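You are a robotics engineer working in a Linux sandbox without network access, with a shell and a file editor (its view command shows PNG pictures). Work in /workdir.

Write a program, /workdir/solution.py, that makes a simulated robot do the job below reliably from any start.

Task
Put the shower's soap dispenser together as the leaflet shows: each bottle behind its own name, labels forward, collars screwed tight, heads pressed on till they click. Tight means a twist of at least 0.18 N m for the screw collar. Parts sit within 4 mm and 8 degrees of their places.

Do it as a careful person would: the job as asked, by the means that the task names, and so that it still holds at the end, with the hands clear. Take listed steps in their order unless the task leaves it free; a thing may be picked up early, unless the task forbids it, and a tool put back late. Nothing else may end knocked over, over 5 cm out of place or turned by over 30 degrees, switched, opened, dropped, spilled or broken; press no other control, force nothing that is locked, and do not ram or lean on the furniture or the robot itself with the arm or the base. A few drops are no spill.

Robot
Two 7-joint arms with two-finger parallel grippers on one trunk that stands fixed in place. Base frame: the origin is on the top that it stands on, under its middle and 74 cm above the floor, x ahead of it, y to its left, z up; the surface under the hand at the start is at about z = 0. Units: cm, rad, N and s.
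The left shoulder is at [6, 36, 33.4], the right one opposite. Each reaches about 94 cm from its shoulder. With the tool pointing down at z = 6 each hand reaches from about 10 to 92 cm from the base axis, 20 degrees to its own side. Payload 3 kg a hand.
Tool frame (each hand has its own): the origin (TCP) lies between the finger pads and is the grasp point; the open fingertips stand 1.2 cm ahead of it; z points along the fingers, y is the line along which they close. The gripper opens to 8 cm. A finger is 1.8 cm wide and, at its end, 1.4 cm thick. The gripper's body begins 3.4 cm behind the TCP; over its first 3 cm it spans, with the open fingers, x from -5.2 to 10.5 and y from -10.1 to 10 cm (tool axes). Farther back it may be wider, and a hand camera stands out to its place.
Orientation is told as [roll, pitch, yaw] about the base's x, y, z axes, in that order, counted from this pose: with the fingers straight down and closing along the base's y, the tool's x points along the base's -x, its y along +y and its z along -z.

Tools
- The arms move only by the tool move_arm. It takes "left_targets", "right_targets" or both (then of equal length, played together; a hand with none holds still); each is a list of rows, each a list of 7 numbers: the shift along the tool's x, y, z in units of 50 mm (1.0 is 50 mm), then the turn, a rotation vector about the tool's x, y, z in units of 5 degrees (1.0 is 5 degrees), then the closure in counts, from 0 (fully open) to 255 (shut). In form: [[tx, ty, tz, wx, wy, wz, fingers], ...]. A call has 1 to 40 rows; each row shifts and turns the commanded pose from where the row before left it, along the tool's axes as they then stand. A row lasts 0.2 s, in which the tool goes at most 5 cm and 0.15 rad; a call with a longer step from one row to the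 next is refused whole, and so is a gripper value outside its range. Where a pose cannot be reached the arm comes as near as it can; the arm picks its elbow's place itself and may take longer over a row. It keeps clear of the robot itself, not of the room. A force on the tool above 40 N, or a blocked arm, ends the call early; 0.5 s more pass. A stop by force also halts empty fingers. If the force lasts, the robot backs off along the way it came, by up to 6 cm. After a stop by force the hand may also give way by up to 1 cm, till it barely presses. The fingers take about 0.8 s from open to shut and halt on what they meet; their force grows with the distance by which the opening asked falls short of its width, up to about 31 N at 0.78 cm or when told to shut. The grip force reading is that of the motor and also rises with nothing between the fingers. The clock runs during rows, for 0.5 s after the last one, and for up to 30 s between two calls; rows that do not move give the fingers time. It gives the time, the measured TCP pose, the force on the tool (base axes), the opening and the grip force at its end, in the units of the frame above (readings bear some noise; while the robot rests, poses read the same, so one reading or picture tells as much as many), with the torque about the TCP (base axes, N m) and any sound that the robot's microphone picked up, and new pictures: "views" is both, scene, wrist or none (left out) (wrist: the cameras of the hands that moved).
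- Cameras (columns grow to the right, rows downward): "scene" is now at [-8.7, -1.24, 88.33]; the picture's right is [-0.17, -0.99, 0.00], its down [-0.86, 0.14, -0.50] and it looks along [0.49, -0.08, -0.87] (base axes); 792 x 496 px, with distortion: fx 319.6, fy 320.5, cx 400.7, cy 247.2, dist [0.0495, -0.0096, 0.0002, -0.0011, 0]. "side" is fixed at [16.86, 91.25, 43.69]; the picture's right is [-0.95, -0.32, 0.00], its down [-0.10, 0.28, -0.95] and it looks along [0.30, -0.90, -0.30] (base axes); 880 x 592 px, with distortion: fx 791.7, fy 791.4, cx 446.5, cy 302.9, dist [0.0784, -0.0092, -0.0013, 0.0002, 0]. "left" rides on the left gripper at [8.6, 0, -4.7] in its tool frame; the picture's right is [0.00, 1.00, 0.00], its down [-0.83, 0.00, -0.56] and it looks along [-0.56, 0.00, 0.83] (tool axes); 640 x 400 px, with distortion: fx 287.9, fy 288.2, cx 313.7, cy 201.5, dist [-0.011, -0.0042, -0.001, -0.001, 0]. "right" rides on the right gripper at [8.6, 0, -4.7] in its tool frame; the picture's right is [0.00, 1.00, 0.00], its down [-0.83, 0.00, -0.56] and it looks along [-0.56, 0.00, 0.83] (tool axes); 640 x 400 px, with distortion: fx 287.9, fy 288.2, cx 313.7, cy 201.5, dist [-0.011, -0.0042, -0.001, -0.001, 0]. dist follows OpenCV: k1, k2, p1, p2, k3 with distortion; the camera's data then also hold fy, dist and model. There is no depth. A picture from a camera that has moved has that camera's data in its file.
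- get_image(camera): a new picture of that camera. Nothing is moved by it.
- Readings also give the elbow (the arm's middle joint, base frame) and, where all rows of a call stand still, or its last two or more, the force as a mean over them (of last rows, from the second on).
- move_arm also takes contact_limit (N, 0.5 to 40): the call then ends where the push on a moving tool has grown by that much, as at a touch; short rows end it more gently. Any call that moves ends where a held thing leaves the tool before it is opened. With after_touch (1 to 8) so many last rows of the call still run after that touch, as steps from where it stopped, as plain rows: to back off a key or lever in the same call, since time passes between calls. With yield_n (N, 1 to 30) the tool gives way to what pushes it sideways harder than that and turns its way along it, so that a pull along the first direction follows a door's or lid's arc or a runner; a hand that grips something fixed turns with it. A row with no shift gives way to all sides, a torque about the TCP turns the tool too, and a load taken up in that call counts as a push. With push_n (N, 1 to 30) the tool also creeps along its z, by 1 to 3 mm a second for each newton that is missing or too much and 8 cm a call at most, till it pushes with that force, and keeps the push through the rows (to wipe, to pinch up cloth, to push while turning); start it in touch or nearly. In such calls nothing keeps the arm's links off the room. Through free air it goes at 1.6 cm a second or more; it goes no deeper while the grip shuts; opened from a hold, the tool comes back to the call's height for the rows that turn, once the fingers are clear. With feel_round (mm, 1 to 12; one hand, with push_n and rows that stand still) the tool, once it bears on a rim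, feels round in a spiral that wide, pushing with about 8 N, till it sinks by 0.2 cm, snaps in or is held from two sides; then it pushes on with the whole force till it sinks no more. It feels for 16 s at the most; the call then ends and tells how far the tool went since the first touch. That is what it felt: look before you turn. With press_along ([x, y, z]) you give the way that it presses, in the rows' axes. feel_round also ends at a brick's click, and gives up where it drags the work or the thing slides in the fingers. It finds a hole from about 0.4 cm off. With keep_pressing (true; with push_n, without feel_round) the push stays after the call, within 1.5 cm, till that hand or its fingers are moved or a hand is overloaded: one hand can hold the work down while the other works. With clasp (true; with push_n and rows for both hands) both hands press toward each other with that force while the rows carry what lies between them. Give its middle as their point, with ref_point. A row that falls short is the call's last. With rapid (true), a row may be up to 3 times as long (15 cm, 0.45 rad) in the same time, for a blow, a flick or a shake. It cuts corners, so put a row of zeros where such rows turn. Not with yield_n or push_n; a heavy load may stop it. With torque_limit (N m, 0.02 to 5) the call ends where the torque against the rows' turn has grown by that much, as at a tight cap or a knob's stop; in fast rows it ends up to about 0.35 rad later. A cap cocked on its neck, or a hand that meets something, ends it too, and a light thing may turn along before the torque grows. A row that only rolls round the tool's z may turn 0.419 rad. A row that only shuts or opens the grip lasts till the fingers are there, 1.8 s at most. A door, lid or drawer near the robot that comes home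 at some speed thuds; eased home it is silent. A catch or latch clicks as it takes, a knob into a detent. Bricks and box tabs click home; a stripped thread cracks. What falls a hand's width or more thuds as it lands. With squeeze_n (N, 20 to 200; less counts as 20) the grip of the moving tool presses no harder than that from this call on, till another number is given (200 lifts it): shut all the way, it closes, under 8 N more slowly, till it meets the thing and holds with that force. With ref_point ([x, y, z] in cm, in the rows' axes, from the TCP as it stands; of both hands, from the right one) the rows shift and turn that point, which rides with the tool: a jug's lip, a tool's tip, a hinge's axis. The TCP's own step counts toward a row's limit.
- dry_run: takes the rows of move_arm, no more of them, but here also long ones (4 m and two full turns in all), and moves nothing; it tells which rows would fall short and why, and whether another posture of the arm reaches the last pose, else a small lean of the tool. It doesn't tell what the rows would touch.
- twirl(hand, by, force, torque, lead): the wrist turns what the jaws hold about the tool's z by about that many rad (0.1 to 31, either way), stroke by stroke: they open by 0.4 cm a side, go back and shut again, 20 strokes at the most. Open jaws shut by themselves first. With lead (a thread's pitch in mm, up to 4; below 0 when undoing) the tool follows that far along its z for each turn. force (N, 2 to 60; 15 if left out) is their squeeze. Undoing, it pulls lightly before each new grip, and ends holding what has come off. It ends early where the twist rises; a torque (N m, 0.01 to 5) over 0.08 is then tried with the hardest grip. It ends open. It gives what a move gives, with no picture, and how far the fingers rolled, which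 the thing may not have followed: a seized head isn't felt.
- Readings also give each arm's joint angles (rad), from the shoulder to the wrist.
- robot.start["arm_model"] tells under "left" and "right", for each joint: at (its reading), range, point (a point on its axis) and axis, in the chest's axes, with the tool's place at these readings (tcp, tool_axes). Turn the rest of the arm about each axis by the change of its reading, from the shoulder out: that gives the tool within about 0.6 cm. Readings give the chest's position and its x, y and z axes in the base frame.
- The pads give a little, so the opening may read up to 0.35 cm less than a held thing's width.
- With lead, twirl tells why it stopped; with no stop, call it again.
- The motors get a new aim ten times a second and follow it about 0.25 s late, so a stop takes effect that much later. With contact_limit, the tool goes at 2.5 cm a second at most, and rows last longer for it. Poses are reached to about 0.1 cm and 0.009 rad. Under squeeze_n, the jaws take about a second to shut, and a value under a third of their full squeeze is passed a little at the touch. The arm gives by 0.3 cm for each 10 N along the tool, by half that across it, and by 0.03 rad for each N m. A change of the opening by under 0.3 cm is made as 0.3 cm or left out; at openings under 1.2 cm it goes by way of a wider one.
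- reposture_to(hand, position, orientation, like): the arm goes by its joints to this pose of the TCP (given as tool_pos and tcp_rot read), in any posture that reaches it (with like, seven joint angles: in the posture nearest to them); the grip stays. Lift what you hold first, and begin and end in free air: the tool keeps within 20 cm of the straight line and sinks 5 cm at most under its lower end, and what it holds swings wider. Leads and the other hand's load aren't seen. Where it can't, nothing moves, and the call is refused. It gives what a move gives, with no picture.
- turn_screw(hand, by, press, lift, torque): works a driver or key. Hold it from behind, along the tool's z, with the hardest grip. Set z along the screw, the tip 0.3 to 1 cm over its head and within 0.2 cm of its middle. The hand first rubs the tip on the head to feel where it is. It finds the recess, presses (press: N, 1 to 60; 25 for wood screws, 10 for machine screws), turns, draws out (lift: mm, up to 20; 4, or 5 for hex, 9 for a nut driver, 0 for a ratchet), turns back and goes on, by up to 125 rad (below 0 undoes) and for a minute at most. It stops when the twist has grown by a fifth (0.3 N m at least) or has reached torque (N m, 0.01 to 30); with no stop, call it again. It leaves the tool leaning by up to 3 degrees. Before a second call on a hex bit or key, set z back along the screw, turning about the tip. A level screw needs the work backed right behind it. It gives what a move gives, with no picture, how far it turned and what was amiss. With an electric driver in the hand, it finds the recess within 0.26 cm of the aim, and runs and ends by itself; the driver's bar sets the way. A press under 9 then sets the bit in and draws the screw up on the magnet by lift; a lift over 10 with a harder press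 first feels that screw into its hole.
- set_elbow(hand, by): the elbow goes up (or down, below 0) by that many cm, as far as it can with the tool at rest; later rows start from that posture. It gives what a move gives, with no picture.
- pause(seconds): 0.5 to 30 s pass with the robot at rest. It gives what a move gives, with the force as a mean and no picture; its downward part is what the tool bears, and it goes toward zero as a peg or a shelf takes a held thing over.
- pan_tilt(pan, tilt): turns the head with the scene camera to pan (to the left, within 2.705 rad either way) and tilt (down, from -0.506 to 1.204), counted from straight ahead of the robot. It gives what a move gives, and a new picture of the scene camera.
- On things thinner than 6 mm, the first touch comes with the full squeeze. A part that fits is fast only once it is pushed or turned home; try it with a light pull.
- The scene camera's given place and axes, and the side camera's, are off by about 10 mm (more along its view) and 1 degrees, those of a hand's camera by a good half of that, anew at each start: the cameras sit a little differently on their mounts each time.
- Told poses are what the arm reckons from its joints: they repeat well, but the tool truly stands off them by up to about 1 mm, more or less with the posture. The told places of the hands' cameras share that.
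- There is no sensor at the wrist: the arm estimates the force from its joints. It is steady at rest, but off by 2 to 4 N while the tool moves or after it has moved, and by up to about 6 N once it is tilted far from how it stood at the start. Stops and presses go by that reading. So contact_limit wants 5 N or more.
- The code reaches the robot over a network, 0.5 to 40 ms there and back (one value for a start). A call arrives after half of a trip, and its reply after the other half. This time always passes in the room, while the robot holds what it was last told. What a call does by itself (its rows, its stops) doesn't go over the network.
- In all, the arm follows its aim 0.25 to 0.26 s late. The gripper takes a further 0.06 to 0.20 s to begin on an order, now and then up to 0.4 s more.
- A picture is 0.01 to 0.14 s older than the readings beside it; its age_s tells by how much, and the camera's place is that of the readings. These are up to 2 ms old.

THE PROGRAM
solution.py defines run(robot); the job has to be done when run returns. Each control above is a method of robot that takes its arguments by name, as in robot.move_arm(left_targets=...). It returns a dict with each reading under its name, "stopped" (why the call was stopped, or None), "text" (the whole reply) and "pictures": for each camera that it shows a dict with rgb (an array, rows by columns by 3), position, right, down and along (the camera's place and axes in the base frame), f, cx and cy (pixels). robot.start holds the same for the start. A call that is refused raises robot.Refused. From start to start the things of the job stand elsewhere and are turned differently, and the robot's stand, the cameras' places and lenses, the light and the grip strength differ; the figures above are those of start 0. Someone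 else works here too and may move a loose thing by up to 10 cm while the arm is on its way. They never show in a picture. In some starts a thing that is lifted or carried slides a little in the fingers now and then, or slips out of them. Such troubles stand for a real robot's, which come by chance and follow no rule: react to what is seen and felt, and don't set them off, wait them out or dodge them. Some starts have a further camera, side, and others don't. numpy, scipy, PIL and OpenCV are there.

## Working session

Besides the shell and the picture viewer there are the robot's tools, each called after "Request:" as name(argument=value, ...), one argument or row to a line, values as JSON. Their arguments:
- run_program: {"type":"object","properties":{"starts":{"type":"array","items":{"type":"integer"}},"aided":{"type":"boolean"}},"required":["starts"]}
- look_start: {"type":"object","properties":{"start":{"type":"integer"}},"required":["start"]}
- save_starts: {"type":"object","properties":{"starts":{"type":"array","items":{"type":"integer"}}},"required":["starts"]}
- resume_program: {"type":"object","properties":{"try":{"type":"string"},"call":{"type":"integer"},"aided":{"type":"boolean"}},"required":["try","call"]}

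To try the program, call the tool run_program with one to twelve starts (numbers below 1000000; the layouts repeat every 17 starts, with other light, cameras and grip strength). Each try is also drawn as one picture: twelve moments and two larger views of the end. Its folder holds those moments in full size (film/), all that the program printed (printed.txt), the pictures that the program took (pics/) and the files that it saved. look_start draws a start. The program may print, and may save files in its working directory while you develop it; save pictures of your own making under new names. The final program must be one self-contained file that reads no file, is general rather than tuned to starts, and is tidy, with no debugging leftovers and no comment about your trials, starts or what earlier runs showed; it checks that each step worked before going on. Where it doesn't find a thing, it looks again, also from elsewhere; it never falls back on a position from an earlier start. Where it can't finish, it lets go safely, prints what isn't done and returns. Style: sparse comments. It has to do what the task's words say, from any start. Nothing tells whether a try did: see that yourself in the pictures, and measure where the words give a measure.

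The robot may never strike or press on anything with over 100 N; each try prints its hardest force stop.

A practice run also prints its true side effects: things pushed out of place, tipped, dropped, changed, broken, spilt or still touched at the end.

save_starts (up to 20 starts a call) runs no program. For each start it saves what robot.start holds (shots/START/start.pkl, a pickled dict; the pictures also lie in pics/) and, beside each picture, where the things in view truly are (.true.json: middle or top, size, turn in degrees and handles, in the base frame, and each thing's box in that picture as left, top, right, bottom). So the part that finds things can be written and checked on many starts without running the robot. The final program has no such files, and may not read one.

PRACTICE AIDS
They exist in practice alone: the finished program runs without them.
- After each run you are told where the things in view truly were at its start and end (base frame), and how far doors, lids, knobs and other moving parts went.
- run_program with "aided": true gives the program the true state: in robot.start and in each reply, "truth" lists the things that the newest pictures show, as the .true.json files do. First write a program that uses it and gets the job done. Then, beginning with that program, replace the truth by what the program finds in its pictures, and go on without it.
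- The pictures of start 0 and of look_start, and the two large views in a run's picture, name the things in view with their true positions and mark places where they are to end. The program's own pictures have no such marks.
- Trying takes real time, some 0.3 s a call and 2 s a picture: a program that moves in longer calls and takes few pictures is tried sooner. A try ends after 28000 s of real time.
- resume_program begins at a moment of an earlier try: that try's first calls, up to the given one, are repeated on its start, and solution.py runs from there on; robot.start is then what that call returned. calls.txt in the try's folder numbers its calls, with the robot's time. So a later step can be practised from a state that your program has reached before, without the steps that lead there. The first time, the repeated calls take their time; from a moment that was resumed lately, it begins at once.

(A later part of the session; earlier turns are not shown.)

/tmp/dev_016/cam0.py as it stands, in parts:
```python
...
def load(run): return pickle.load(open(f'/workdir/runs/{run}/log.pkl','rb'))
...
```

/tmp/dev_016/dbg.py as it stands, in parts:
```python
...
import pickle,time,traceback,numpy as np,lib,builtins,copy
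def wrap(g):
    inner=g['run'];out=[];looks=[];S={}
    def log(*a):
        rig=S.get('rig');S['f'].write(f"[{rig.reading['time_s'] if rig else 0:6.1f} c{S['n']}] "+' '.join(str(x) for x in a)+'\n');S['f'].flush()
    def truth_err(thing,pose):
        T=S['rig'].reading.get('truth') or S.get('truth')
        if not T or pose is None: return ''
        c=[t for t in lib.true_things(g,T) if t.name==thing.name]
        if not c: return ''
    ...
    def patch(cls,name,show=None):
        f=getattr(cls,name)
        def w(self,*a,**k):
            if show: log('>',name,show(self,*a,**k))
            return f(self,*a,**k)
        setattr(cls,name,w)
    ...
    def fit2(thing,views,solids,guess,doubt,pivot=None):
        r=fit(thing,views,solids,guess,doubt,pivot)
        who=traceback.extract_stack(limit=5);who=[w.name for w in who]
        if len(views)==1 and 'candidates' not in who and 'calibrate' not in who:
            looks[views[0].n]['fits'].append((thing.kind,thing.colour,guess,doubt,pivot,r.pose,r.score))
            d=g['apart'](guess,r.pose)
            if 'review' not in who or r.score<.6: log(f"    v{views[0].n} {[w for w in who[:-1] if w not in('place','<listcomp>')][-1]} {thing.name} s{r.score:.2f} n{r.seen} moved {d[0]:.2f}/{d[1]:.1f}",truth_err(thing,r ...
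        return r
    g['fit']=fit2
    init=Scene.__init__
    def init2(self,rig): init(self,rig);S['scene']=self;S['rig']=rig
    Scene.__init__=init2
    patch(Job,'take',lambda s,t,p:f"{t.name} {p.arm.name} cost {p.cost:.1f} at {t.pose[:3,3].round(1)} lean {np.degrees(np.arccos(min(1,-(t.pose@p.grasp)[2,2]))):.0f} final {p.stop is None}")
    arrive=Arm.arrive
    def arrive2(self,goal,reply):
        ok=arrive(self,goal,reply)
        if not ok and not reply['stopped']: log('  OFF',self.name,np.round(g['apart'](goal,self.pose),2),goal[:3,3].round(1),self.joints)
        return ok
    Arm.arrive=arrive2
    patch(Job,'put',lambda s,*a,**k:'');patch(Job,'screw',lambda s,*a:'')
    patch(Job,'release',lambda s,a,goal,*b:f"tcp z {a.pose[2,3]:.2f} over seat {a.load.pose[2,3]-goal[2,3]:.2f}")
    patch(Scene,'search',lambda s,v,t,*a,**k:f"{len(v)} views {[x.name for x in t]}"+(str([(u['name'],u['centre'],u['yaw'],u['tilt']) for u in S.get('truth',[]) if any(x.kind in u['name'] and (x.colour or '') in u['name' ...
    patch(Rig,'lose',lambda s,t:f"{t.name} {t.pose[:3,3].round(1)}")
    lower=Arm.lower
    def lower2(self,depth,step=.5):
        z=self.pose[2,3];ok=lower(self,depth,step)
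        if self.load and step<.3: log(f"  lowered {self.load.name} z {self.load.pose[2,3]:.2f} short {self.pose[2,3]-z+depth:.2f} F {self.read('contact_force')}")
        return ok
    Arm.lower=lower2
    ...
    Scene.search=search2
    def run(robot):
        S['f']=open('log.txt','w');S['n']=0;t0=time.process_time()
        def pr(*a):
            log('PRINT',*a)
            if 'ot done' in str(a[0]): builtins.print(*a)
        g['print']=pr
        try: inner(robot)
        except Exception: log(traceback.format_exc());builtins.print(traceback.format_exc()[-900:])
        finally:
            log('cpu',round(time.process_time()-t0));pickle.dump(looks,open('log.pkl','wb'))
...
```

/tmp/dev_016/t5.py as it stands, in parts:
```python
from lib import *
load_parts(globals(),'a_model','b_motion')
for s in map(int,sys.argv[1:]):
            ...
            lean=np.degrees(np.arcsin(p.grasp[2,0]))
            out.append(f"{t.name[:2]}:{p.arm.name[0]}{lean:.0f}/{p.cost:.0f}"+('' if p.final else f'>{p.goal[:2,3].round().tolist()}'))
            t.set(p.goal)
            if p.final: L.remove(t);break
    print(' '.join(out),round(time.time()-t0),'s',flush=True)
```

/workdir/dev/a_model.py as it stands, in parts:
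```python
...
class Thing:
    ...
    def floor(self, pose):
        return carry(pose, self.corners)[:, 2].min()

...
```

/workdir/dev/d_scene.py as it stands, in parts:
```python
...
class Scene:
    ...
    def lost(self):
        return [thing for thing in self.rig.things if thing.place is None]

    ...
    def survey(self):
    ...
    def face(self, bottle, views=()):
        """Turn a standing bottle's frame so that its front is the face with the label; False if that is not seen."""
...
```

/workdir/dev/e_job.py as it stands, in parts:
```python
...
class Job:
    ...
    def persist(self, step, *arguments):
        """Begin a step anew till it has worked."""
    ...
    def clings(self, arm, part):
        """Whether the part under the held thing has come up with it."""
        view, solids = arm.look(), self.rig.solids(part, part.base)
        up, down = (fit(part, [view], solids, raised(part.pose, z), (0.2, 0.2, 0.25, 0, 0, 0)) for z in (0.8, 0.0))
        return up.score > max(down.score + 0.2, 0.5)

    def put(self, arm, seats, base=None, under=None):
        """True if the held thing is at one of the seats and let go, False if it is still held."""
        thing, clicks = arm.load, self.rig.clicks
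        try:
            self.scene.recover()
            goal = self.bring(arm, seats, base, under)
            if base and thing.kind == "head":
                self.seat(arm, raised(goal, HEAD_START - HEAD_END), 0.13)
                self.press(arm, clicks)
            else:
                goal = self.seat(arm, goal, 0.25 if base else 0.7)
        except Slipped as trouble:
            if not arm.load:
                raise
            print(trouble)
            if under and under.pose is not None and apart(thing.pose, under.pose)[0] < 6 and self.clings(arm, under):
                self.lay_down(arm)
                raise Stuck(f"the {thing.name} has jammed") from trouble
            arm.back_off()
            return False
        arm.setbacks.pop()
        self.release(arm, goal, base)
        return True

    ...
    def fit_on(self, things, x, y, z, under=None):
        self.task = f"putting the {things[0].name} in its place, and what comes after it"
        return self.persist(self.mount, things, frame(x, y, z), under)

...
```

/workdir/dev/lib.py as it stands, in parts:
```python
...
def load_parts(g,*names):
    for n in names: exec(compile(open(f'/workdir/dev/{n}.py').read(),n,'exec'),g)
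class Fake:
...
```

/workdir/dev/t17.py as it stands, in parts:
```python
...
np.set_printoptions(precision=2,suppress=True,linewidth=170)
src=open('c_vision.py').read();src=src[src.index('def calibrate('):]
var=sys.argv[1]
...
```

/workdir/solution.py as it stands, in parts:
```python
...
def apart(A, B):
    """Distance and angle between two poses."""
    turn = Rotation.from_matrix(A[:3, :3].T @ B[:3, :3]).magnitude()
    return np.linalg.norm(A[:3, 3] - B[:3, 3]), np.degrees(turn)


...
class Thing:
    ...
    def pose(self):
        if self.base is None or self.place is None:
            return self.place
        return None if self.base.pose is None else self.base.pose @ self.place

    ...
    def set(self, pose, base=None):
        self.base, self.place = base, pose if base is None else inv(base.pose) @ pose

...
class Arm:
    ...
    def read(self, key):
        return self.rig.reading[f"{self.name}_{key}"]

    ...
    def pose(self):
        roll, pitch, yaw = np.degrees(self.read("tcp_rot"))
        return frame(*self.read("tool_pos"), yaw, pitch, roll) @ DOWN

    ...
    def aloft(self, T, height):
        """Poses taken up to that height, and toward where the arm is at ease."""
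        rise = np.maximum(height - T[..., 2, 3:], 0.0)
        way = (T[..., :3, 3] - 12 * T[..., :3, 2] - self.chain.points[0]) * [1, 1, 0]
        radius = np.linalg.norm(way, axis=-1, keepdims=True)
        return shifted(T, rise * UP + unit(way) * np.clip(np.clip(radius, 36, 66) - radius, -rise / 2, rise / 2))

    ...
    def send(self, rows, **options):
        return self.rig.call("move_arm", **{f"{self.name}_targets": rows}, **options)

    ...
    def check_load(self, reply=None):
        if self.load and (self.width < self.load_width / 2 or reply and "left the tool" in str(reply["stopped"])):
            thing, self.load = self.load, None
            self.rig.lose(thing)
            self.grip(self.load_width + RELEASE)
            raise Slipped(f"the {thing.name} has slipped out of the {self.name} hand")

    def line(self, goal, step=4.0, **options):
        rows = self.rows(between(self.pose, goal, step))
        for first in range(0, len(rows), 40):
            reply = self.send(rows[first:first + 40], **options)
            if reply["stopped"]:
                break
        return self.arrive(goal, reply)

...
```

```bash
cd /workdir && cat > dev/ed.py <<'E'
def sub(f, a, b, n=1):
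    s=open(f).read()
    assert s.count(a)>=1, (f, a[:60])
    assert n!=1 or s.count(a)==1, (f, 'many', a[:60])
    open(f,'w').write(s.replace(a,b))
def between(f, a, z, b):
    s=open(f).read(); i=s.index(a); j=s.index(z,i) if z else len(s)
    open(f,'w').write(s[:i]+b+s[j:])
A,B,C,D,E=[f'/workdir/dev/{n}.py' for n in ('a_model','b_motion','c_vision','d_scene','e_job')]
G='/workdir/dev/dbg.py'
E
cd dev && python - <<'E'
from ed import *
sub(E,'''if under and under.pose is not None and apart(thing.pose, under.pose)[0] < 6 and self.clings(arm, under):''','''if thing.kind == "head" and under and apart(thing.pose, under.pose)[0] < 5.5 and self.clings(arm, under):''')
sub(E,'''thing.kind == "head" and under and apart''','''thing.kind == "head" and under and not self.scene.lost() and apart''')
sub(G,"final {p.stop is None}","tilt {g['tilt_of'](t.pose):.0f} rel {np.degrees(np.arctan2(p.grasp[2,0],-p.grasp[2,2])):.0f} w {p.width} direct {p.direct}")
sub(G,"""patch(Job,'put',lambda s,*a,**k:'')""","""patch(Job,'put',lambda s,a,seats,*b:len(seats));patch(Scene,'examine',lambda s,t,p:f"{t.name} {p[:3,3].round(1)} tilt {g['tilt_of'](p):.0f}")""")
sub(G,"""over seat {a.load.pose[2,3]-goal[2,3]:.2f}")""","""over seat {a.load.pose[2,3]-goal[2,3]:.2f} tilt {g['tilt_of'](goal):.0f} floor {a.load.floor(goal):.1f}")""")
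sub(G,"""            if 'review' not in who or r.score<.6: log(""","""            if thing.kind=='label': return r
            if 'turned' in who and doubt[4]==6 and r.score<.6: return r
            if 'review' not in who or r.score<.6: log(""")
sub(G,"""        if len(views)==1 and 'candidates'""","""        if thing.kind!='label' and len(views)==1 and 'candidates'""")
sub(G,"""    def run(robot):
""","""    face=Scene.face
    def face2(self,b,*a):
        was=b in self.faced;n=len(looks);r=face(self,b,*a)
        if not was: log('  FACE',b.name,r,'looks',len(looks)-n,truth_err(b,b.pose))
        return r
    Scene.face=face2
    if drops:
        put=Job.put;done=set()
        def put2(self,arm,seats,base=None,under=None):
            t=arm.load
            if base is self.caddy and t.kind in drops and t.kind not in done:
                done.add(t.kind);rng=np.random.default_rng(int(1000*abs(self.rig.robot.start['left_tool_pos'][0]))+len(done)+seed);goal=base.pose@seats[0][0]
                f=rng.choice([0,0,rng.uniform(0,.9),rng.uniform(0,.9),rng.uniform(.6,1)]);T=arm.pose;h=max(0,(rng.uniform(4,15) if f==0 else 15 if t.kind in('bottle','tray') else 20)-t.floor(t.pose))
                if t.kind=='pump' and f==0: f=.35
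                arm.line(arm.aloft(T,T[2,3]+h));arm.line(g['shifted'](arm.pose,f*(goal-t.pose)[:3,3]*[1,1,0])@g['frame'](pitch=rng.uniform(-1,1)*(12 if t.kind in('bottle','pump','tray') else 35)))
                log('DROP',t.name,t.pose[:3,3].round(1),'f',round(f,2))
                arm.send([[0]*6+[int(255*(1-(arm.load_width+.6)/8))]]);arm.send([[0]*6+[255]]);arm.check_load()
            return put(self,arm,seats,base,under)
        Job.put=put2
    if column:
        def one(self):
            sc=self.scene;views=sc.survey();W=g['WELLS'][int(abs(self.rig.robot.start['left_tool_pos'][1])*100)%3]
            b=sc.bottles[sc.order[g['WELLS'].index(W)]];self.persist(lambda:sc.face(b,views))
            self.fit_on([sc.tray],0.0,g['SLOT_Y'],g['TRAY_Z']);self.fit_on([b],*W,g['BOTTLE_Z']);p=self.fit_on(sc.pumps[:1]if 0 else sc.pumps,*W,g['PUMP_Z'],b)
            c=self.fit_on(sc.collars[:1],*W,g['COLLAR_START'],b);self.fit_on(sc.heads[:1],*W,g['HEAD_END'],p);log('COLUMN DONE')
        Job.run=one
    def run(robot):
""")
sub(G,"def wrap(g):","def wrap(g,drops=(),column=False,seed=0):")
sub('/workdir/dev/t5.py',"""('' if p.final else f'>{p.goal[:2,3].round().tolist()}'))
            t.set(p.goal)
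            if p.final: L.remove(t);break""","""('' if p.direct else f'>{p.stop[:2,3].round().tolist()}'))
            t.set(goal if p.direct else p.stop)
            if p.direct: L.remove(t);break""")
E
cd .. && cat > mk.sh <<'E'
#!/bin/bash
# mk.sh [wrap args] = with logging wrapper; mk.sh final = clean
cd /workdir
cat dev/[a-e]_*.py > solution.py
if [ "$1" != final ]; then printf "\n\nimport sys; sys.path.insert(0,'/workdir/dev')\nimport dbg\nrun = dbg.wrap(globals(), $1)\n" >> solution.py; fi
python -m py_compile solution.py && wc -l solution.py
E
./mk.sh && cd dev && (python t5.py 5 6 11 9 & python t5.py 2 13 14 8; wait)
```

```text
1587 solution.py
S2 tr:l0/4 gr:r0/3 or:l0/3 bl:r15/3 pu:r0/3 pu:r0/3 pu:r0/3 co:l0/4 co:l0/4 co:r-15/5 he:r-15/10 he:r45/9 he:r45/13>[37.0, 3.0] he:r0/3 51 s
S5 tr:l0/4 gr:r0/3 or:r0/2 bl:r15/3 pu:r0/3 pu:r0/3 pu:r-15/3 co:l0/2 co:l0/5 co:r15/8 he:r30/7 he:l-15/7 he:r45/16>[37.0, 3.0] he:l15/3 55 s
S6 tr:l0/4 gr:l0/3 or:r0/2 bl:r0/3 pu:r0/3 pu:r0/3 pu:r0/3 co:l0/2 co:r15/4 co:r-15/8 he:l-15/5 he:l30/5 he:r30/5 37 s
S13 tr:r0/4 gr:r0/6 or:r0/3 bl:r0/3 pu:r0/3 pu:r0/3 pu:r0/3 co:l15/3 co:l-15/3 co:l0/2 he:l0/3 he:r45/11 he:l45/10 47 s
S11 tr:l0/4 gr:r0/3 or:r0/3 bl:r0/3 pu:r0/3 pu:r0/3 pu:r0/3 co:l-15/3 co:l0/3 co:r-15/7 he:r45/8 he:r45/9 he:r45/15>[34.0, 0.0] he:r-0/3 46 s
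S14 tr:l0/5 gr:l0/2 or:r0/3 bl:l0/3 pu:r0/3 pu:r0/3 pu:r0/3 co:l0/2 co:l0/2 co:l-15/3 he:l15/3 he:l15/3 he:r45/14>[22.0, -12.0] he:l-0/2 45 s
S8 tr:r0/4 gr:r0/2 or:r-15/4 bl:r0/3 pu:r0/3 pu:r0/3 pu:r0/3 co:l0/2 co:l0/2 co:l0/2 he:l0/2 he:l0/2 he:l30/5 37 s
S9 tr:r0/4 gr:l0/3 or:r-30/9>[31.0, 15.0] or:r-0/3 bl:r0/3 pu:l0/3 pu:l0/3 pu:l0/3 co:l0/2 co:l0/3 co:l0/2 he:r15/3 he:l0/2 he:l-15/11>[25.0, 0.0] he:r15/3 51 s
```

```bash
cd /workdir && ls && wc -l dev/[a-e]_*.py dev/dbg*.py; cat mk.sh; cat sum.sh; ls runs | tail -20
```

```text
__pycache__
build.sh
dev
m.py
mk.sh
pics
runs
shots
solution.py
start0
sum.sh
v
  329 dev/a_model.py
  421 dev/b_motion.py
  237 dev/c_vision.py
  243 dev/d_scene.py
  352 dev/e_job.py
  122 dev/dbg.py
 1704 total
#!/bin/bash
# mk.sh [wrap args] = with logging wrapper; mk.sh final = clean
cd /workdir
cat dev/[a-e]_*.py > solution.py
if [ "$1" != final ]; then printf "\n\nimport sys; sys.path.insert(0,'/workdir/dev')\nimport dbg\nrun = dbg.wrap(globals(), $1)\n" >> solution.py; fi
python -m py_compile solution.py && wc -l solution.py
#!/bin/bash
# sum.sh NNN : unusual lines of each log
for d in /workdir/runs/$1_*; do echo "== $(basename $d) $(tail -1 $d/log.txt) feel:$(grep -c 'first touch' $d/log.txt) released:$(grep -c '> release' $d/log.txt)"; grep -E "PRINT|REFUSED|OFF|> lose|Error|force on the tool (was|rose|exce)" $d/log.txt | cut -c1-${2:-150} | head -${3:-8}; done
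015_start2
015_start3
015_start5
015_start7
015_start8
015_start9
016_start1
016_start11
016_start12
016_start13
016_start14
016_start16
016_start2
016_start4
016_start5
016_start6
016_start8
016_start9
017_start0
018_start5
```

```bash
cd /workdir && cat dev/a_*.py dev/b_*.py
```

```text
"""Puts the shower's soap dispenser together: tray, bottles, dip pumps, collars, heads."""
from collections import namedtuple
from functools import cache
from itertools import permutations, product

import cv2
import numpy as np
from scipy.ndimage import maximum_filter
from scipy.spatial.transform import Rotation

# ---------------------------------------------------------------- poses (cm, degrees)

DOWN = np.diag([-1.0, 1.0, -1.0, 1.0])
UP = np.array([0.0, 0.0, 1.0])


def frame(x=0.0, y=0.0, z=0.0, yaw=0.0, pitch=0.0, roll=0.0):
    T = np.eye(4)
    T[:3, :3] = Rotation.from_euler("xyz", [roll, pitch, yaw], degrees=True).as_matrix()
    T[:3, 3] = x, y, z
    return T


def pointing(x, y, z, yaw=0.0, lean=0.0):
    """Tool pose with the fingers down, leaning about their closing line away from the camera."""
    return frame(x, y, z, yaw) @ DOWN @ frame(pitch=lean)


def twist(v):
    T = np.eye(4)
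    T[:3, :3] = Rotation.from_rotvec(v[3:]).as_matrix()
    T[:3, 3] = v[:3]
    return T


def shifted(T, by):
    T = np.array(T)
    T[..., :3, 3] += by
    return T


def raised(T, dz):
    return shifted(T, dz * UP)


def carry(T, points):
    return points @ T[:3, :3].T + T[:3, 3]


def carry_all(poses, points):
    return np.asarray(points) @ poses[:, :3, :3].transpose(0, 2, 1) + poses[:, None, :3, 3]


def inv(T):
    return np.linalg.inv(T)


def yaw_of(T):
    return np.degrees(np.arctan2(T[1, 0], T[0, 0]))


def tilt_of(T):
    return np.degrees(np.arccos(np.clip(T[2, 2], -1, 1)))


def apart(A, B):
    """Distance and angle between two poses."""
    turn = Rotation.from_matrix(A[:3, :3].T @ B[:3, :3]).magnitude()
    return np.linalg.norm(A[:3, 3] - B[:3, 3]), np.degrees(turn)


def between(A, B, step):
    distance, angle = apart(A, B)
    parts = np.linspace(0, 1, max(int(np.ceil(max(distance / step, angle / 7.0))), 1) + 1)
    turn = Rotation.from_matrix(A[:3, :3].T @ B[:3, :3]).as_rotvec()
    return np.array([shifted(A @ twist(np.r_[0, 0, 0, f * turn]), f * (B - A)[:3, 3]) for f in parts])


def unit(v):
    return v / np.maximum(np.linalg.norm(v, axis=-1, keepdims=True), 1e-9)


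# ---------------------------------------------------------------- shapes

# A tint weighs the logs of red, green, blue, the least and the most of them, so that a shape stands out.
PALE, DULL, BLACK = (0, 0, 0, 1.0, -0.6), (0, 0, 0, -1.0, 0.6), (0, 0, 0, 0.45, -1.0)
DARK, WOOD = (-0.33, -0.34, -0.33, 0, 0), (0, 2.3, -1.8, 0, 0)
COLOURS = {"green": (-0.7, 1.0, -0.3, 0, 0), "orange": (0.7, 0, -0.7, 0, 0), "blue": (-0.8, 0, 0.8, 0, 0)}


class Block:
    """A box with rounded upright edges and bevelled faces; with no height, a mark on a face, seen within that range."""

    def __init__(self, sx, sy, z0, z1, tint=None, x=0.0, y=0.0, radius=0.0, bevel=0.0, base=None, within=99.0):
        self.half = np.array([sx, sy, z1 - z0]) / 2
        self.pose = (np.eye(4) if base is None else base) @ frame(x, y, (z0 + z1) / 2)
        self.radius, self.tint, self.solid, self.within = radius, tint, z1 > z0, within
        angles = np.radians(np.arange(5.625, 360, 11.25))
        rim = np.c_[np.cos(angles), np.sin(angles)]
        rings = []
        for inset, z in ((bevel, self.half[2]), (0.0, self.half[2] - bevel)):
            r = max(radius - inset, 0.0)
            ring = np.sign(rim) * (self.half[:2] - inset - r) + r * rim
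            rings += [np.c_[ring, np.full(len(ring), side * z)] for side in (1, -1)]
        self.corners = carry(self.pose, np.unique(np.vstack(rings).round(4), axis=0))

    def distance(self, T, points):
        d = np.abs(carry(inv(T @ self.pose), points)) - self.half
        x, y = d[..., 0] + self.radius, d[..., 1] + self.radius
        flat = np.hypot(np.maximum(x, 0), np.maximum(y, 0)) + np.minimum(np.maximum(x, y), 0) - self.radius
        z = d[..., 2]
        return np.hypot(np.maximum(flat, 0), np.maximum(z, 0)) + np.minimum(np.maximum(flat, z), 0)

    def hides(self, T, points, eye, margin):
        back, rays = inv(T @ self.pose), unit(eye - points)
        start, way = carry(back, points), rays @ back[:3, :3].T + 1e-9
        a, b = (-self.half - margin - start) / way, (self.half + margin - start) / way
        enter, leave = np.maximum(np.minimum(a, b).max(1), 0.45 + margin), np.maximum(a, b).min(1)
        hit = (enter < leave) & (enter < np.linalg.norm(eye - points, axis=1))
        if self.radius > 0.4 and hit.any():
            along = np.linspace(enter[hit], leave[hit], 7)[..., None]
            hit[hit] = self.distance(T, points[hit] + along * rays[hit]).min(0) < margin
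        return hit

    def skin(self, step=1.5):
        axes = [np.linspace(-h, h, int(np.ceil(2 * h / step)) + 1) for h in self.half]
        grid = np.stack(np.meshgrid(*axes), -1).reshape(-1, 3)
        return carry(self.pose, grid[(np.abs(grid) > self.half - 1e-6).any(1)])


def disc(diameter, z0, z1, tint=None, **more):
    return Block(diameter, diameter, z0, z1, tint, radius=diameter / 2, **more)


def bottle_shape(tint):
    return [Block(5.0, 5.0, 0.0, 10.4, tint, radius=0.35, bevel=0.25), disc(2.36, 10.4, 12.2, tint),
            disc(1.7, 12.2, 12.2, DARK)]


def label_shape(tint):
    return [Block(3.92, 5.16, 0.0, 0.0, (*np.negative(tint[:3]), 0.3, 0), base=frame(y=-2.5, z=6.38, roll=90))]


# Each thing's front is its -y side.
WELLS = [(-7.8, 2.81), (0.0, 2.81), (7.8, 2.81)]
SLOT_Y = -3.42
BOARD, UNDERSIDE = frame(y=-9.2, z=0.1, roll=60), frame(roll=180)
SHAPES = {
    "caddy": [Block(24.0, 13.0, 0.0, 3.6, PALE, radius=0.33, bevel=0.12), Block(20.2, 4.03, 3.55, 3.55, DARK, y=SLOT_Y)]
    + [Block(5.15, 5.15, 3.5, 3.5, DARK, x, y) for x, y in WELLS],
    "tray": [Block(20.0, 3.8, 0.0, 2.1, BLACK, radius=0.4, bevel=0.13), Block(19.5, 3.3, 2.05, 2.05, DARK, within=17.0)],
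    "pump": [disc(0.55, -10.8, -3.0, PALE), disc(1.4, -2.6, 0.0, PALE), disc(2.3, 0.0, 0.2, PALE),
             disc(1.28, 0.2, 1.3, PALE), disc(1.12, 1.3, 3.25, PALE), disc(0.62, 3.25, 4.0, PALE)],
    "collar": [disc(3.35, 0.0, 1.9), disc(3.32, 1.9, 1.9, PALE), disc(1.4, 1.9, 1.9, DULL),
               disc(3.32, 0.0, 0.0, PALE, base=UNDERSIDE), disc(2.65, 0.0, 0.0, DULL, base=UNDERSIDE)],
    "head": [disc(2.16, 0.0, 2.08, BLACK, bevel=0.08), Block(0.6, 3.1, 1.47, 2.02, BLACK, y=-2.5, radius=0.25, bevel=0.17),
             disc(0.55, 1.05, 1.7, y=-3.85)],
    "stand": [Block(20.0, 4.4, 11.4, 12.2, WOOD), Block(20.0, 8.0, 0.0, 1.0, WOOD),
              Block(1.0, 4.4, 1.0, 11.4, x=-9.5), Block(1.0, 4.4, 1.0, 11.4, x=9.5)],
    "leaflet": [Block(42.0, 30.2, -0.3, 0.3, PALE, y=15.1, base=BOARD), Block(42.0, 19.3, 0.0, 0.4),
                Block(34.0, 9.0, 0.0, 16.0, y=4.8)],
}
TILTS = {"bottle": (0, 25, 45, 68, 90, 110), "pump": (40, 65, 85), "tray": (0, 90, 180),
         "collar": (0, 45, 90, 180, 225, 270), "head": (0, 180)}
CADDY_TOP, HOLES = 3.6, [frame(x, 0.0, 12.2) for x in (-6.0, 0.0, 6.0)]
TRAY_Z, BOTTLE_Z, PUMP_Z = 2.8, 1.0, 13.2
COLLAR_START, COLLAR_END, THREAD_LEAD = 12.7, 11.75, 0.3
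HEAD_START, HEAD_END = 17.0, 16.45

TABLE = (-4.0, 77.0, -62.0, 58.0)
FIXTURES = [disc(9.6, 0, 8), Block(22, 6, 7, 11, x=-3.5), Block(14, 6, 11, 95, x=-5), Block(20, 400, 0, 200, x=95)]
for side in (36, -36):
    FIXTURES += [disc(14, 0, 12, x=6, y=side), disc(12.6, 12, 39, x=6, y=side), Block(20, 19.5, 0, 2.5, x=-2, y=side),
                 Block(16, 16, 0, 12, x=-2, y=side)]

PALM = [Block(5.6, 20.2, -10.5, -3.5), Block(2.6, 4.4, -9.0, -3.9, x=-3.9), Block(3.8, 3.6, -7.6, -3.4, x=8.7),
        Block(5.0, 2.0, -10.5, -6.0, x=5.0), Block(2.0, 7.0, -13.5, -10.5, y=7.0), Block(2.0, 7.0, -13.5, -10.5, y=-7.0)]
PALM_SKIN = np.vstack([block.skin(1.4) for block in PALM])


def fingers(width):
    return [Block(sx, sy, z0, z1, y=side * (width / 2 + gap + sy / 2)) for side in (1, -1)
            for sx, sy, gap, z0, z1 in ((1.8, 1.45, 0.0, -0.9, 1.2), (2.1, 2.0, 0.5, -3.5, -0.9))]


class Thing:
    """A thing rides with its base (the caddy, the stand or an arm), if it has one. With no pose, it is lost."""

    def __init__(self, kind, colour=None):
        self.kind, self.colour, self.base, self.place, self.haunts = kind, colour, None, None, []
        self.shape = {"bottle": bottle_shape, "label": label_shape}[kind](COLOURS[colour]) if colour else SHAPES[kind]
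        self.name = f"{colour} {kind}" if colour else kind
        self.corners = np.vstack([block.corners for block in self.shape])
        self.skin = np.vstack([block.skin() for block in self.shape if block.solid] or [self.corners])

    @property
    def pose(self):
        if self.base is None or self.place is None:
            return self.place
        return None if self.base.pose is None else self.base.pose @ self.place

    @property
    def fallen(self):
        return bool(tilt_of(self.pose) > 12)

    def set(self, pose, base=None):
        self.base, self.place = base, pose if base is None else inv(base.pose) @ pose

    def pivot(self, pose):
        """A level frame to turn the thing about."""
        return frame(*(carry(pose, self.shape[0].pose[:3, 3]) if tilt_of(pose) > 1 else pose[:3, 3]))

    def floor(self, pose):
        return carry(pose, self.corners)[:, 2].min()

    def resting(self, turn):
        """Its pose when it touches the table at the origin, turned so."""
        middle = (self.corners.min(0) + self.corners.max(0)) / 2
        return shifted(turn, -carry(turn, middle) * [1, 1, 0] - self.floor(turn) * UP)

    def lies(self):
        """The ways in which it may come to rest on the table, or lean on something."""
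        turns = [frame(roll=tilt) for tilt in TILTS.get(self.kind, [0])]
        turns += [frame(pitch=side * 90) @ frame(yaw=side * 11) for side in (1, -1) if self.kind == "head"]
        return [self.resting(turn) for turn in turns]

    def solids(self):
        pose = self.pose
        return [] if pose is None else [(block, pose) for block in self.shape if block.solid]


def clearance(points, radii, solids):
    """The least gap between each set of balls (sets, balls, 3) and the solids."""
    least = np.full(len(points), 99.0)
    low, high = points.min(1) - 12, points.max(1) + 12
    for block, T in solids:
        corners = carry(T, block.corners)
        near = ((low < corners.max(0)) & (high > corners.min(0))).all(1)
        if near.any():
            least[near] = np.minimum(least[near], (block.distance(T, points[near]) - radii).min(1))
    return least


def hidden(points, eye, solids, margin=0.1):
    out = np.zeros(len(points), bool)
    for block, T in solids:
        out |= block.hides(T, points, eye, margin)
    return out


# ---------------------------------------------------------------- kinematics

class Chain:
    """An arm's joints, from the robot's own arm model."""

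    def __init__(self, start, name):
        model = start["arm_model"][name]
        chest = np.eye(4)
        chest[:3, :3], chest[:3, 3] = np.array(start["chest axes"]).T, start["chest position"]
        self.at = np.array(model["at"])
        self.low, self.high = np.array(model["range"]).T
        self.points = carry(chest, np.array(model["point"]))
        self.axes = unit(np.array(model["axis"]) @ chest[:3, :3].T)
        self.tool = np.eye(4)
        self.tool[:3, :3] = Rotation.from_matrix(np.array(model["tool_axes"]).T).as_matrix()
        self.tool[:3, 3] = model["tcp"]
        self.tool = chest @ self.tool
        self.cross = np.cross(self.axes[:, None], np.eye(3)).transpose(0, 2, 1)

    def forward(self, q):
        turn = (q - self.at)[..., None, None]
        spins = np.eye(3) + np.sin(turn) * self.cross + (1 - np.cos(turn)) * (self.cross @ self.cross)
        R, t = np.broadcast_to(np.eye(3), (len(q), 3, 3)), np.zeros((len(q), 3))
        points, axes = [], []
        for j in range(7):
            points.append(R @ self.points[j] + t)
            axes.append(R @ self.axes[j])
            R = R @ spins[:, j]
            t = points[-1] - R @ self.points[j]
        tool = np.tile(np.eye(4), (len(q), 1, 1))
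        tool[:, :3, :3], tool[:, :3, 3] = R @ self.tool[:3, :3], R @ self.tool[:3, 3] + t
        return np.stack(points, 1), np.stack(axes, 1), tool

    def guess(self, goals, swivel=0.0, wrist=0.0):
        way = goals[:, :3, 3] - 12 * goals[:, :3, 2] - self.points[0]
        q = np.tile([0.0, 0.2, swivel, 2.7 if wrist else 2.2, wrist, 0.3 if wrist else 0.85, 0.0], (len(goals), 1))
        q[:, 0] = np.arctan2(way[:, 1], way[:, 0]) * np.sign(self.axes[0, 2]) - swivel
        _, axes, tool = self.forward(q)
        have, want = tool[:, :3, 1], goals[:, :3, 1]
        roll = np.arctan2((np.cross(have, want) * axes[:, 6]).sum(1), (have * want).sum(1))
        middle = (self.low[6] + self.high[6]) / 2
        q[:, 6] = middle + (roll - middle + np.pi) % (2 * np.pi) - np.pi
        return q

    def solve(self, goals, seed, rounds=24):
        """Postures near the seed that reach the goals, and their strain (infinite if out of reach)."""
        q = np.array(np.broadcast_to(seed, (len(goals), 7)))
        ease = np.array([0.0, 0.0, 0.4, 0.0, 0.3, 0.0, 0.0])
        for _ in range(rounds):
            points, axes, tool = self.forward(q)
            turn = Rotation.from_matrix(goals[:, :3, :3] @ tool[:, :3, :3].transpose(0, 2, 1)).as_rotvec()
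            error = np.c_[goals[:, :3, 3] - tool[:, :3, 3], 30 * turn]
            J = np.concatenate([np.cross(axes, tool[:, None, :3, 3] - points), 30 * axes], 2)
            over = q - np.clip(q, self.low + 0.22, self.high - 0.22)
            stiff = 12.0 * (over != 0)
            H = J @ J.transpose(0, 2, 1) + (ease + stiff + 1.5)[..., None] * np.eye(7)
            step = np.linalg.solve(H, J @ error[..., None] - (ease * q + stiff * over)[..., None])[..., 0]
            q = q + step / np.maximum(1, np.abs(step).max(1, keepdims=True) / 0.35)
        spare = np.minimum(q - self.low, self.high - q).min(1)
        strain = 0.5 * (q[:, 2] ** 2 + q[:, 4] ** 2) + 40 * np.maximum(0.3 - spare, 0) ** 2
        strain += 6 * np.maximum(0.95 - q[:, 3], 0) + 25 * np.clip(0.4 - q[:, 5], 0, 0.6) ** 2
        good = (np.linalg.norm(error, axis=1) < 0.25) & (spare > 0.05) & (q[:, 3] > 0.62)
        return q, np.where(good, strain, np.inf)

    def balls(self, q, whole=False):
        """Balls that cover the arm from the elbow to the hand's flange, or else the whole of it."""
        p, a, tool = self.forward(q)
        tcp, along = tool[:, :3, 3], tool[:, :3, 2]
        shoulder, elbow, wrist = p[:, 1], p[:, 3], p[:, 5]
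        fore = a[:, 4] * np.sign(((wrist - elbow) * a[:, 4]).sum(1, keepdims=True))
        balls = [(tcp - d * along, r) for d, r in ((14.0, 5.0), (18.0, 5.0), (22.0, 5.0), (25.5, 4.8))]
        balls += [(carry_all(tool, [[x, y, -13.5]])[:, 0], 3.0) for x, y in ((-4.4, 4.4), (-4.4, -4.4))]
        balls += [(wrist - d * fore + s * a[:, 5], 5.2) for d, s in ((0, 0), (0, 6.5), (0, -6.5), (8, 4), (8, -4))]
        balls += [(wrist - d * fore, 6.5) for d in (15, 22, 29)] + [(elbow + s * a[:, 3], 6.2) for s in (5, -5)]
        if whole:
< truncated lines 326-489 >
...if self.load and (self.width < self.load_width / 2 or reply and "left the tool" in str(reply["stopped"])):
            thing, self.load = self.load, None
            self.rig.lose(thing)
            self.grip(self.load_width + RELEASE)
            raise Slipped(f"the {thing.name} has slipped out of the {self.name} hand")

    def line(self, goal, step=4.0, **options):
        rows = self.rows(between(self.pose, goal, step))
        for first in range(0, len(rows), 40):
            reply = self.send(rows[first:first + 40], **options)
            if reply["stopped"]:
                break
        return self.arrive(goal, reply)

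    def rise(self, height, step=3.0):
        return self.line(raised(self.pose, height), step)

    def lower(self, depth, step=0.5):
        """Go down gently; True if nothing was met."""
        return self.line(raised(self.pose, -depth), step, contact_limit=TOUCH)

    def push(self, depth):
        """Aim that much lower, whatever is met."""
        self.check_load(self.send(self.rows(between(self.pose, raised(self.pose, -depth), 0.2))))

    def can_reach(self, *goals):
        rows = [row for a, b in zip((self.pose, *goals), goals) for row in self.rows(between(a, b, 4.0))]
        if len(rows) > 40:
            rows = self.rows(np.array([self.pose, *goals]))
        return "fall short" not in self.rig.call("dry_run", **{f"{self.name}_targets": rows})["text"]

    def grip(self, width):
        self.closure = int(round(np.clip(255 * (1 - width / 8.0), 0, 255)))
        self.send(self.still(1))

    def route(self, goal, posture, lowest):
        """The lowest clear way: straight up, across by the joints, straight down."""
        solids, other, routes = self.rig.obstacles(self.load), self.rig.other(self).joints, []
        for height in [height for height in (0, 14, 18, 22, 26, 30, 35, 40, 46) if height >= lowest] + [52]:
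            ends = np.array([self.aloft(self.pose, height), self.aloft(goal, height)])
            (first, last), strain = self.chain.solve(ends, np.array([self.joints, posture]))
            if np.isfinite(strain).all():
                legs = np.vstack([np.linspace(self.pose, ends[0], 7)[1:], np.linspace(goal, ends[1], 7)[1:]])
                seeds = np.vstack([np.linspace(self.joints, first, 7)[1:], np.linspace(posture, last, 7)[1:]])
                swing = np.linspace(first, last, 31)
                parts = ((self.chain.forward(swing)[2], swing), (legs, self.chain.solve(legs, seeds, 6)[0]))
                gaps = [min(self.hand_gaps(tools, self.width, solids, True).min(), self.arm_gaps(q, solids, other).min() + 0.7)
                        for tools, q in parts]
                routes.append((min(gaps[0], 3.6 + 4 * min(gaps[1] - 0.5, 0)), height, ends, swing))
                if routes[-1][0] > 3.5:
                    break
        if not routes or max(route[0] for route in routes) < 0.8:
            raise Slipped(f"no clear way for the {self.name} arm")
        return max(routes, key=lambda route: route[0])[1:]

    def swing(self, postures, goal):
        """Follow the postures in stretches that are nearly straight, so that the arm takes no other way."""
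        tools = self.chain.forward(postures)[2]
        places, middle = tools[:, :3, 3], len(postures) // 2
        bow = np.linalg.norm(places - np.linspace(places[0], places[-1], len(places)), axis=1).max()
        if middle > 3 and (bow > 15 or places[:, 2].min() < places[[0, -1], 2].min() - 3.5):
            return self.swing(postures[:middle + 1], tools[middle]) and self.swing(postures[middle:], goal)
        turn = Rotation.from_matrix((goal @ DOWN)[:3, :3]).as_euler("xyz")
        try:
            reply = self.rig.call("reposture_to", hand=self.name, position=goal[:3, 3].tolist(),
                                  orientation=turn.tolist(), like=postures[-1].tolist())
        except self.rig.robot.Refused:
            return False
        return self.arrive(goal, reply)

    def back_off(self):
        """Go straight up till the hand, and what it holds, is clear of the things."""
        poses = np.array([raised(self.pose, height) for height in range(16)])
        gaps = self.hand_gaps(poses, self.width, self.rig.solids(self.load), True)
        height = np.minimum(gaps, 1.0).argmax()
        if height:
            self.rise(height, 1.5)

    def travel(self, goal, posture):
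        self.rig.other(self).park()
        self.cross(goal, posture)

    def surface(self):
        """Come up from among things whose places are not known."""
        skin = np.vstack([PALM_SKIN, [0, 0, 1.5]] + ([carry(self.load.place, self.load.skin)] if self.load else []))
        lack = self.rig.unknown_height() + 3 - carry(self.pose, skin)[:, 2].min()
        if self.rig.unknown_height() and lack > 0:
            self.line(self.aloft(self.pose, self.pose[2, 3] + lack), 3.0)

    def cross(self, goal, posture):
        """Where the arm will not swing across, it tries from higher up, and at last goes by a straight line."""
        self.surface()
        lowest = 0
        for last_try in (False, False, False, True):
            lowest, (first, last), postures = self.route(goal, posture, lowest)
            if apart(first, self.pose)[0] > 0.3 and not self.line(first):
                break
            if last_try or np.abs(postures[-1] - self.joints).max() < 0.25:
                there = self.can_reach(last) and self.line(last)
            elif np.abs(postures[0] - self.joints).max() > 0.7:
                continue
            else:
                there = self.swing(postures, last)
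            if there and (apart(last, goal)[0] < 0.01 or self.line(goal, 3.0)):
                return
            lowest = self.pose[2, 3] + 6
        raise Slipped(f"the {self.name} hand did not get where it was to go")

    def visit(self, poses, extra=0.0):
        """Go to the easiest of these poses, if any can be had."""
        costs, postures = self.rate(poses, 8.0, self.rig.obstacles(self.load), least=2.0)
        costs = costs + extra + 0.15 * np.abs(postures - self.joints).sum(1)
        for best in np.argsort(costs)[:3]:
            if np.isfinite(costs[best]):
                try:
                    self.travel(poses[best], postures[best])
                    return True
                except Slipped as trouble:
                    print(trouble)
        return False

    def park(self):
        if apart(self.pose, self.home)[0] > 8:
            self.cross(self.home, self.home_posture)


# ---------------------------------------------------------------- choosing a grasp

# How far a thing is lifted straight up when taken, and lowered straight down into its place.
LIFT = {"tray": 4.0, "bottle": 7.0, "pump": 13.0, "collar": 3.5, "head": 3.5}
ENTRY = {"tray": 2.6, "bottle": 4.4, "pump": 12.3, "collar": 5.8, "head": 1.8}
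WIDEN, RELEASE, RETREAT, HOVER = 2.2, 1.0, 6.0, 15.0
ANY_TURN = range(0, 360, 15)
# The tilts at which a thing may be let go on the table. A small one tips the rest of the way by itself.
TIPPED = (0, 15, 30, 45, 90, 100, 110, 180)
STOPS = {"tray": (0,), "bottle": (0, 90), "pump": (85,), "collar": TIPPED, "head": TIPPED}
Grasps = namedtuple("Grasps", "tools widths costs alike firm leftover")
Plan = namedtuple("Plan", "cost arm grasp width posture direct stop")


@cache
def grasps(kind, fallen):
    """Tool poses in the thing's frame. Those that hold it alike, by its symmetry, share a number.

    leftover is the tilt that remains when the hand has turned it as far as the table lets it."""
    if kind == "tray":
        groups = [([(x, 0, 2.3, 0), (-x, 0, 2.3, 180)], 3.8, cost) for x, cost in ((-3, 0), (-5, 1), (0, 4), (3, 5))]
    elif kind == "bottle":
        heights = (9.6, 8.0, 3.0) if fallen else (9.6, 10.3)
        groups = [([(0, 0, z, yaw)], 5.0, abs(z - 9.6)) for z in heights for yaw in (0, 90, 180, 270)]
    elif kind == "head":
        z = 1.1 if fallen else 1.5
        groups = [([(0, 0, z, 90 + off)], 2.15, abs(abs(off) - 15) / 40) for off in (0, 15, -15, 30, -30)]
        groups += [([(0, 0, z, 270 + off)], 2.15, 0.5 + abs(off) / 15) for off in (0, 15, -15, 30, -30)]
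        groups += [([(0, -1.53, z + 0.2, yaw + off)], 5.2, 2 + abs(off) / 10) for off in (0, 10, -10) for yaw in (0, 180)]
    else:
        z, width = (2.4, 1.12) if kind == "pump" else (0.95 if fallen else 1.7, 3.35)
        groups = [([(0, 0, z, yaw) for yaw in ANY_TURN], width, 0.0)]
    leans, rows = range(-180, 180, 9) if fallen else (0, 15, 30, 45, -15, -30), []
    for number, (lean, (spots, width, cost)) in enumerate(product(leans, groups)):
        for x, y, z, yaw in spots:
            leftover = max(0, lean - 58, -lean - min(18 + 5 * z, 58))
            strain = (min(abs(lean), 75) / (50 if fallen else 20)) ** 2
            rows.append((pointing(x, y, z, yaw, lean), width, cost + strain, number, y == 0, leftover))
    return Grasps(*(np.array(column) for column in zip(*rows)))


def tools_at(thing, pose):
    """The grasps of the thing at that pose, lifted where the fingertips would meet what it rests on."""
    tools = pose @ grasps(thing.kind, thing.fallen).tools
    tips = tools[:, 2, 3] + 1.2 * tools[:, 2, 2] - 0.9 * np.abs(tools[:, 2, 0])
    return shifted(tools, np.clip(thing.floor(pose) + 0.28 - tips, 0, 0.9)[:, None] * UP)


class Planner:
    def __init__(self, rig):
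        self.rig = rig

    def options(self, thing, pose, taking):
        """For each arm, the cost and the hovering posture of each grasp of the thing at that pose."""
        every, others, tools = grasps(thing.kind, thing.fallen), self.rig.solids(thing), tools_at(thing, pose)
        solids = others + [(block, pose) for block in thing.shape if block.solid]
        rise, play = (LIFT[thing.kind], WIDEN) if taking else (max(ENTRY[thing.kind], RETREAT), RELEASE)
        skin, usable, found = carry(pose, thing.skin)[::3], (every.firm | taking) & (tools[:, 2, 2] < -0.45), []
        for arm in self.rig.arms:
            cost, postures = np.full(len(tools), np.inf), np.zeros((len(tools), 7))
            for width in set(every.widths[usable]):
                some = usable & (every.widths == width)
                cost[some], postures[some] = arm.rate(tools[some], width + play, solids, rise, HOVER)
            eyes = arm.aloft(raised(tools, rise), HOVER) if taking else raised(tools, ENTRY[thing.kind])
            for i in np.flatnonzero(np.isfinite(cost)):
                cost[i] += 3 * hidden(skin, (eyes[i] @ MOUNT)[:3, 3], others).mean() ** 2
            found.append((cost, postures))
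        return found

    def match(self, thing, takes, puts, stop=None):
        """The best grasp for both taking and putting; stop is where the thing then stands, short of its goal."""
        every, plans = grasps(thing.kind, thing.fallen), []
        i, j = np.nonzero(every.alike[:, None] == every.alike)
        for arm, (take, first), (put, last) in zip(self.rig.arms, takes, puts):
            total = (take + every.costs)[i] + put[j] + 0.12 * np.abs(first[i] - last[j]).sum(1)
            a, b = i[total.argmin()], j[total.argmin()]
            grasp = inv(thing.pose) @ tools_at(thing, thing.pose)[a]
            end = None if stop is None else stop @ every.tools[b] @ inv(every.tools[a])
            plans.append(Plan(total.min(), arm, grasp, every.widths[a], first[a], stop is None, end))
        return min(plans, key=lambda plan: plan.cost)

    def free_spots(self, thing):
        spots = np.array([(x, y, 2.0) for x in range(22, 60, 3) for y in range(-45, 46, 3)])
        room = clearance(spots[:, None], 0.0, self.rig.solids(thing)) - np.abs(thing.skin[:, :2]).max()
        merit = np.minimum(room, 11) - 0.12 * np.abs(spots[:, 1]) - 0.1 * np.abs(spots[:, 0] - 38)
        chosen = []
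        for i in np.argsort(-merit):
            if room[i] > 2 and all(np.linalg.norm(spots[i, :2] - spot) > 9 for spot in chosen):
                chosen.append(spots[i, :2])
        return chosen[:6]

    def detour(self, thing, takes, puts=None):
        """The way to a free spot on the table, at the cost of going on from there to the goal, if there is one."""
        if thing.fallen:
            ends = [(6 + grasps(thing.kind, True).leftover / 4, postures) for _, postures in takes]
            return self.match(thing, takes, ends)._replace(direct=False)
        plans = [self.match(thing, takes, takes)._replace(cost=np.inf)]
        for spot in self.free_spots(thing) * (thing.kind != "pump"):
            for yaw in range(0, {"tray": 180, "collar": 1}.get(thing.kind, 360), 60):
                stop = frame(*spot, 0.0, yaw)
                there = self.options(thing, stop, True)
                plan = self.match(thing, takes, there, stop)
                plans.append(plan._replace(cost=plan.cost + 2 + (self.match(thing, there, puts).cost if puts else 0)))
            if min(plan.cost for plan in plans) < (np.inf if puts else 9):
                break
        return min(plans, key=lambda plan: plan.cost)

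    def plan(self, things, goal):
        """The easiest of these like things to take to the goal (with none: to stand on a free spot), and the way."""
        plans, tried = [], []
        for thing in sorted(things, key=lambda thing: thing.fallen):
            takes = self.options(thing, thing.pose, True)
            puts = None if goal is None else self.options(thing, goal, False)
            plans.append((self.match(thing, takes, puts) if puts else self.detour(thing, takes), thing))
            tried.append((self.match(thing, takes, takes).cost, thing, takes, puts))
            if plans[-1][0].cost < 4.5:
                break
        _, thing, takes, puts = min(tried, key=lambda entry: entry[0])
        if puts and min(plan.cost for plan, _ in plans) > 10:
            plans.append((self.detour(thing, takes, puts), thing))
        plan, thing = min(plans, key=lambda entry: entry[0].cost)
        if not np.isfinite(plan.cost):
            raise Stuck(f"no hand can take the {thing.name} to its place")
        return thing, plan

    def rests(self, thing, stop):
        """Poses on free spots at which the held thing may be let go, and their costs."""
        closing, skin = unit(inv(thing.place)[:3, 1] * [1, 1, 0]), np.vstack([PALM_SKIN, fingers(1.0)[0].corners])
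        rests, solids = [(stop, -9.0)] * (stop is not None), self.rig.solids(thing)
        for tilt in {side * tilt for tilt in STOPS[thing.kind] for side in (1, -1)}:
            lie = thing.resting(twist(np.r_[0, 0, 0, np.radians(tilt) * closing]))
            drop = max(0.4 - carry(lie @ inv(thing.place), skin)[:, 2].min(), 0.0)
            if drop < 1.5 and (lie @ inv(thing.place))[2, 2] < -0.4:
                rests += [(frame(*spot, drop, yaw) @ lie, abs(tilt) / 4 + 3 * drop + 0.5 * rank)
                          for rank, spot in enumerate(self.free_spots(thing)) for yaw in ANY_TURN[::2]]
        return [(pose, cost) for pose, cost in rests if clearance(carry(pose, thing.skin)[None], 0.0, solids)[0] > 1]
```

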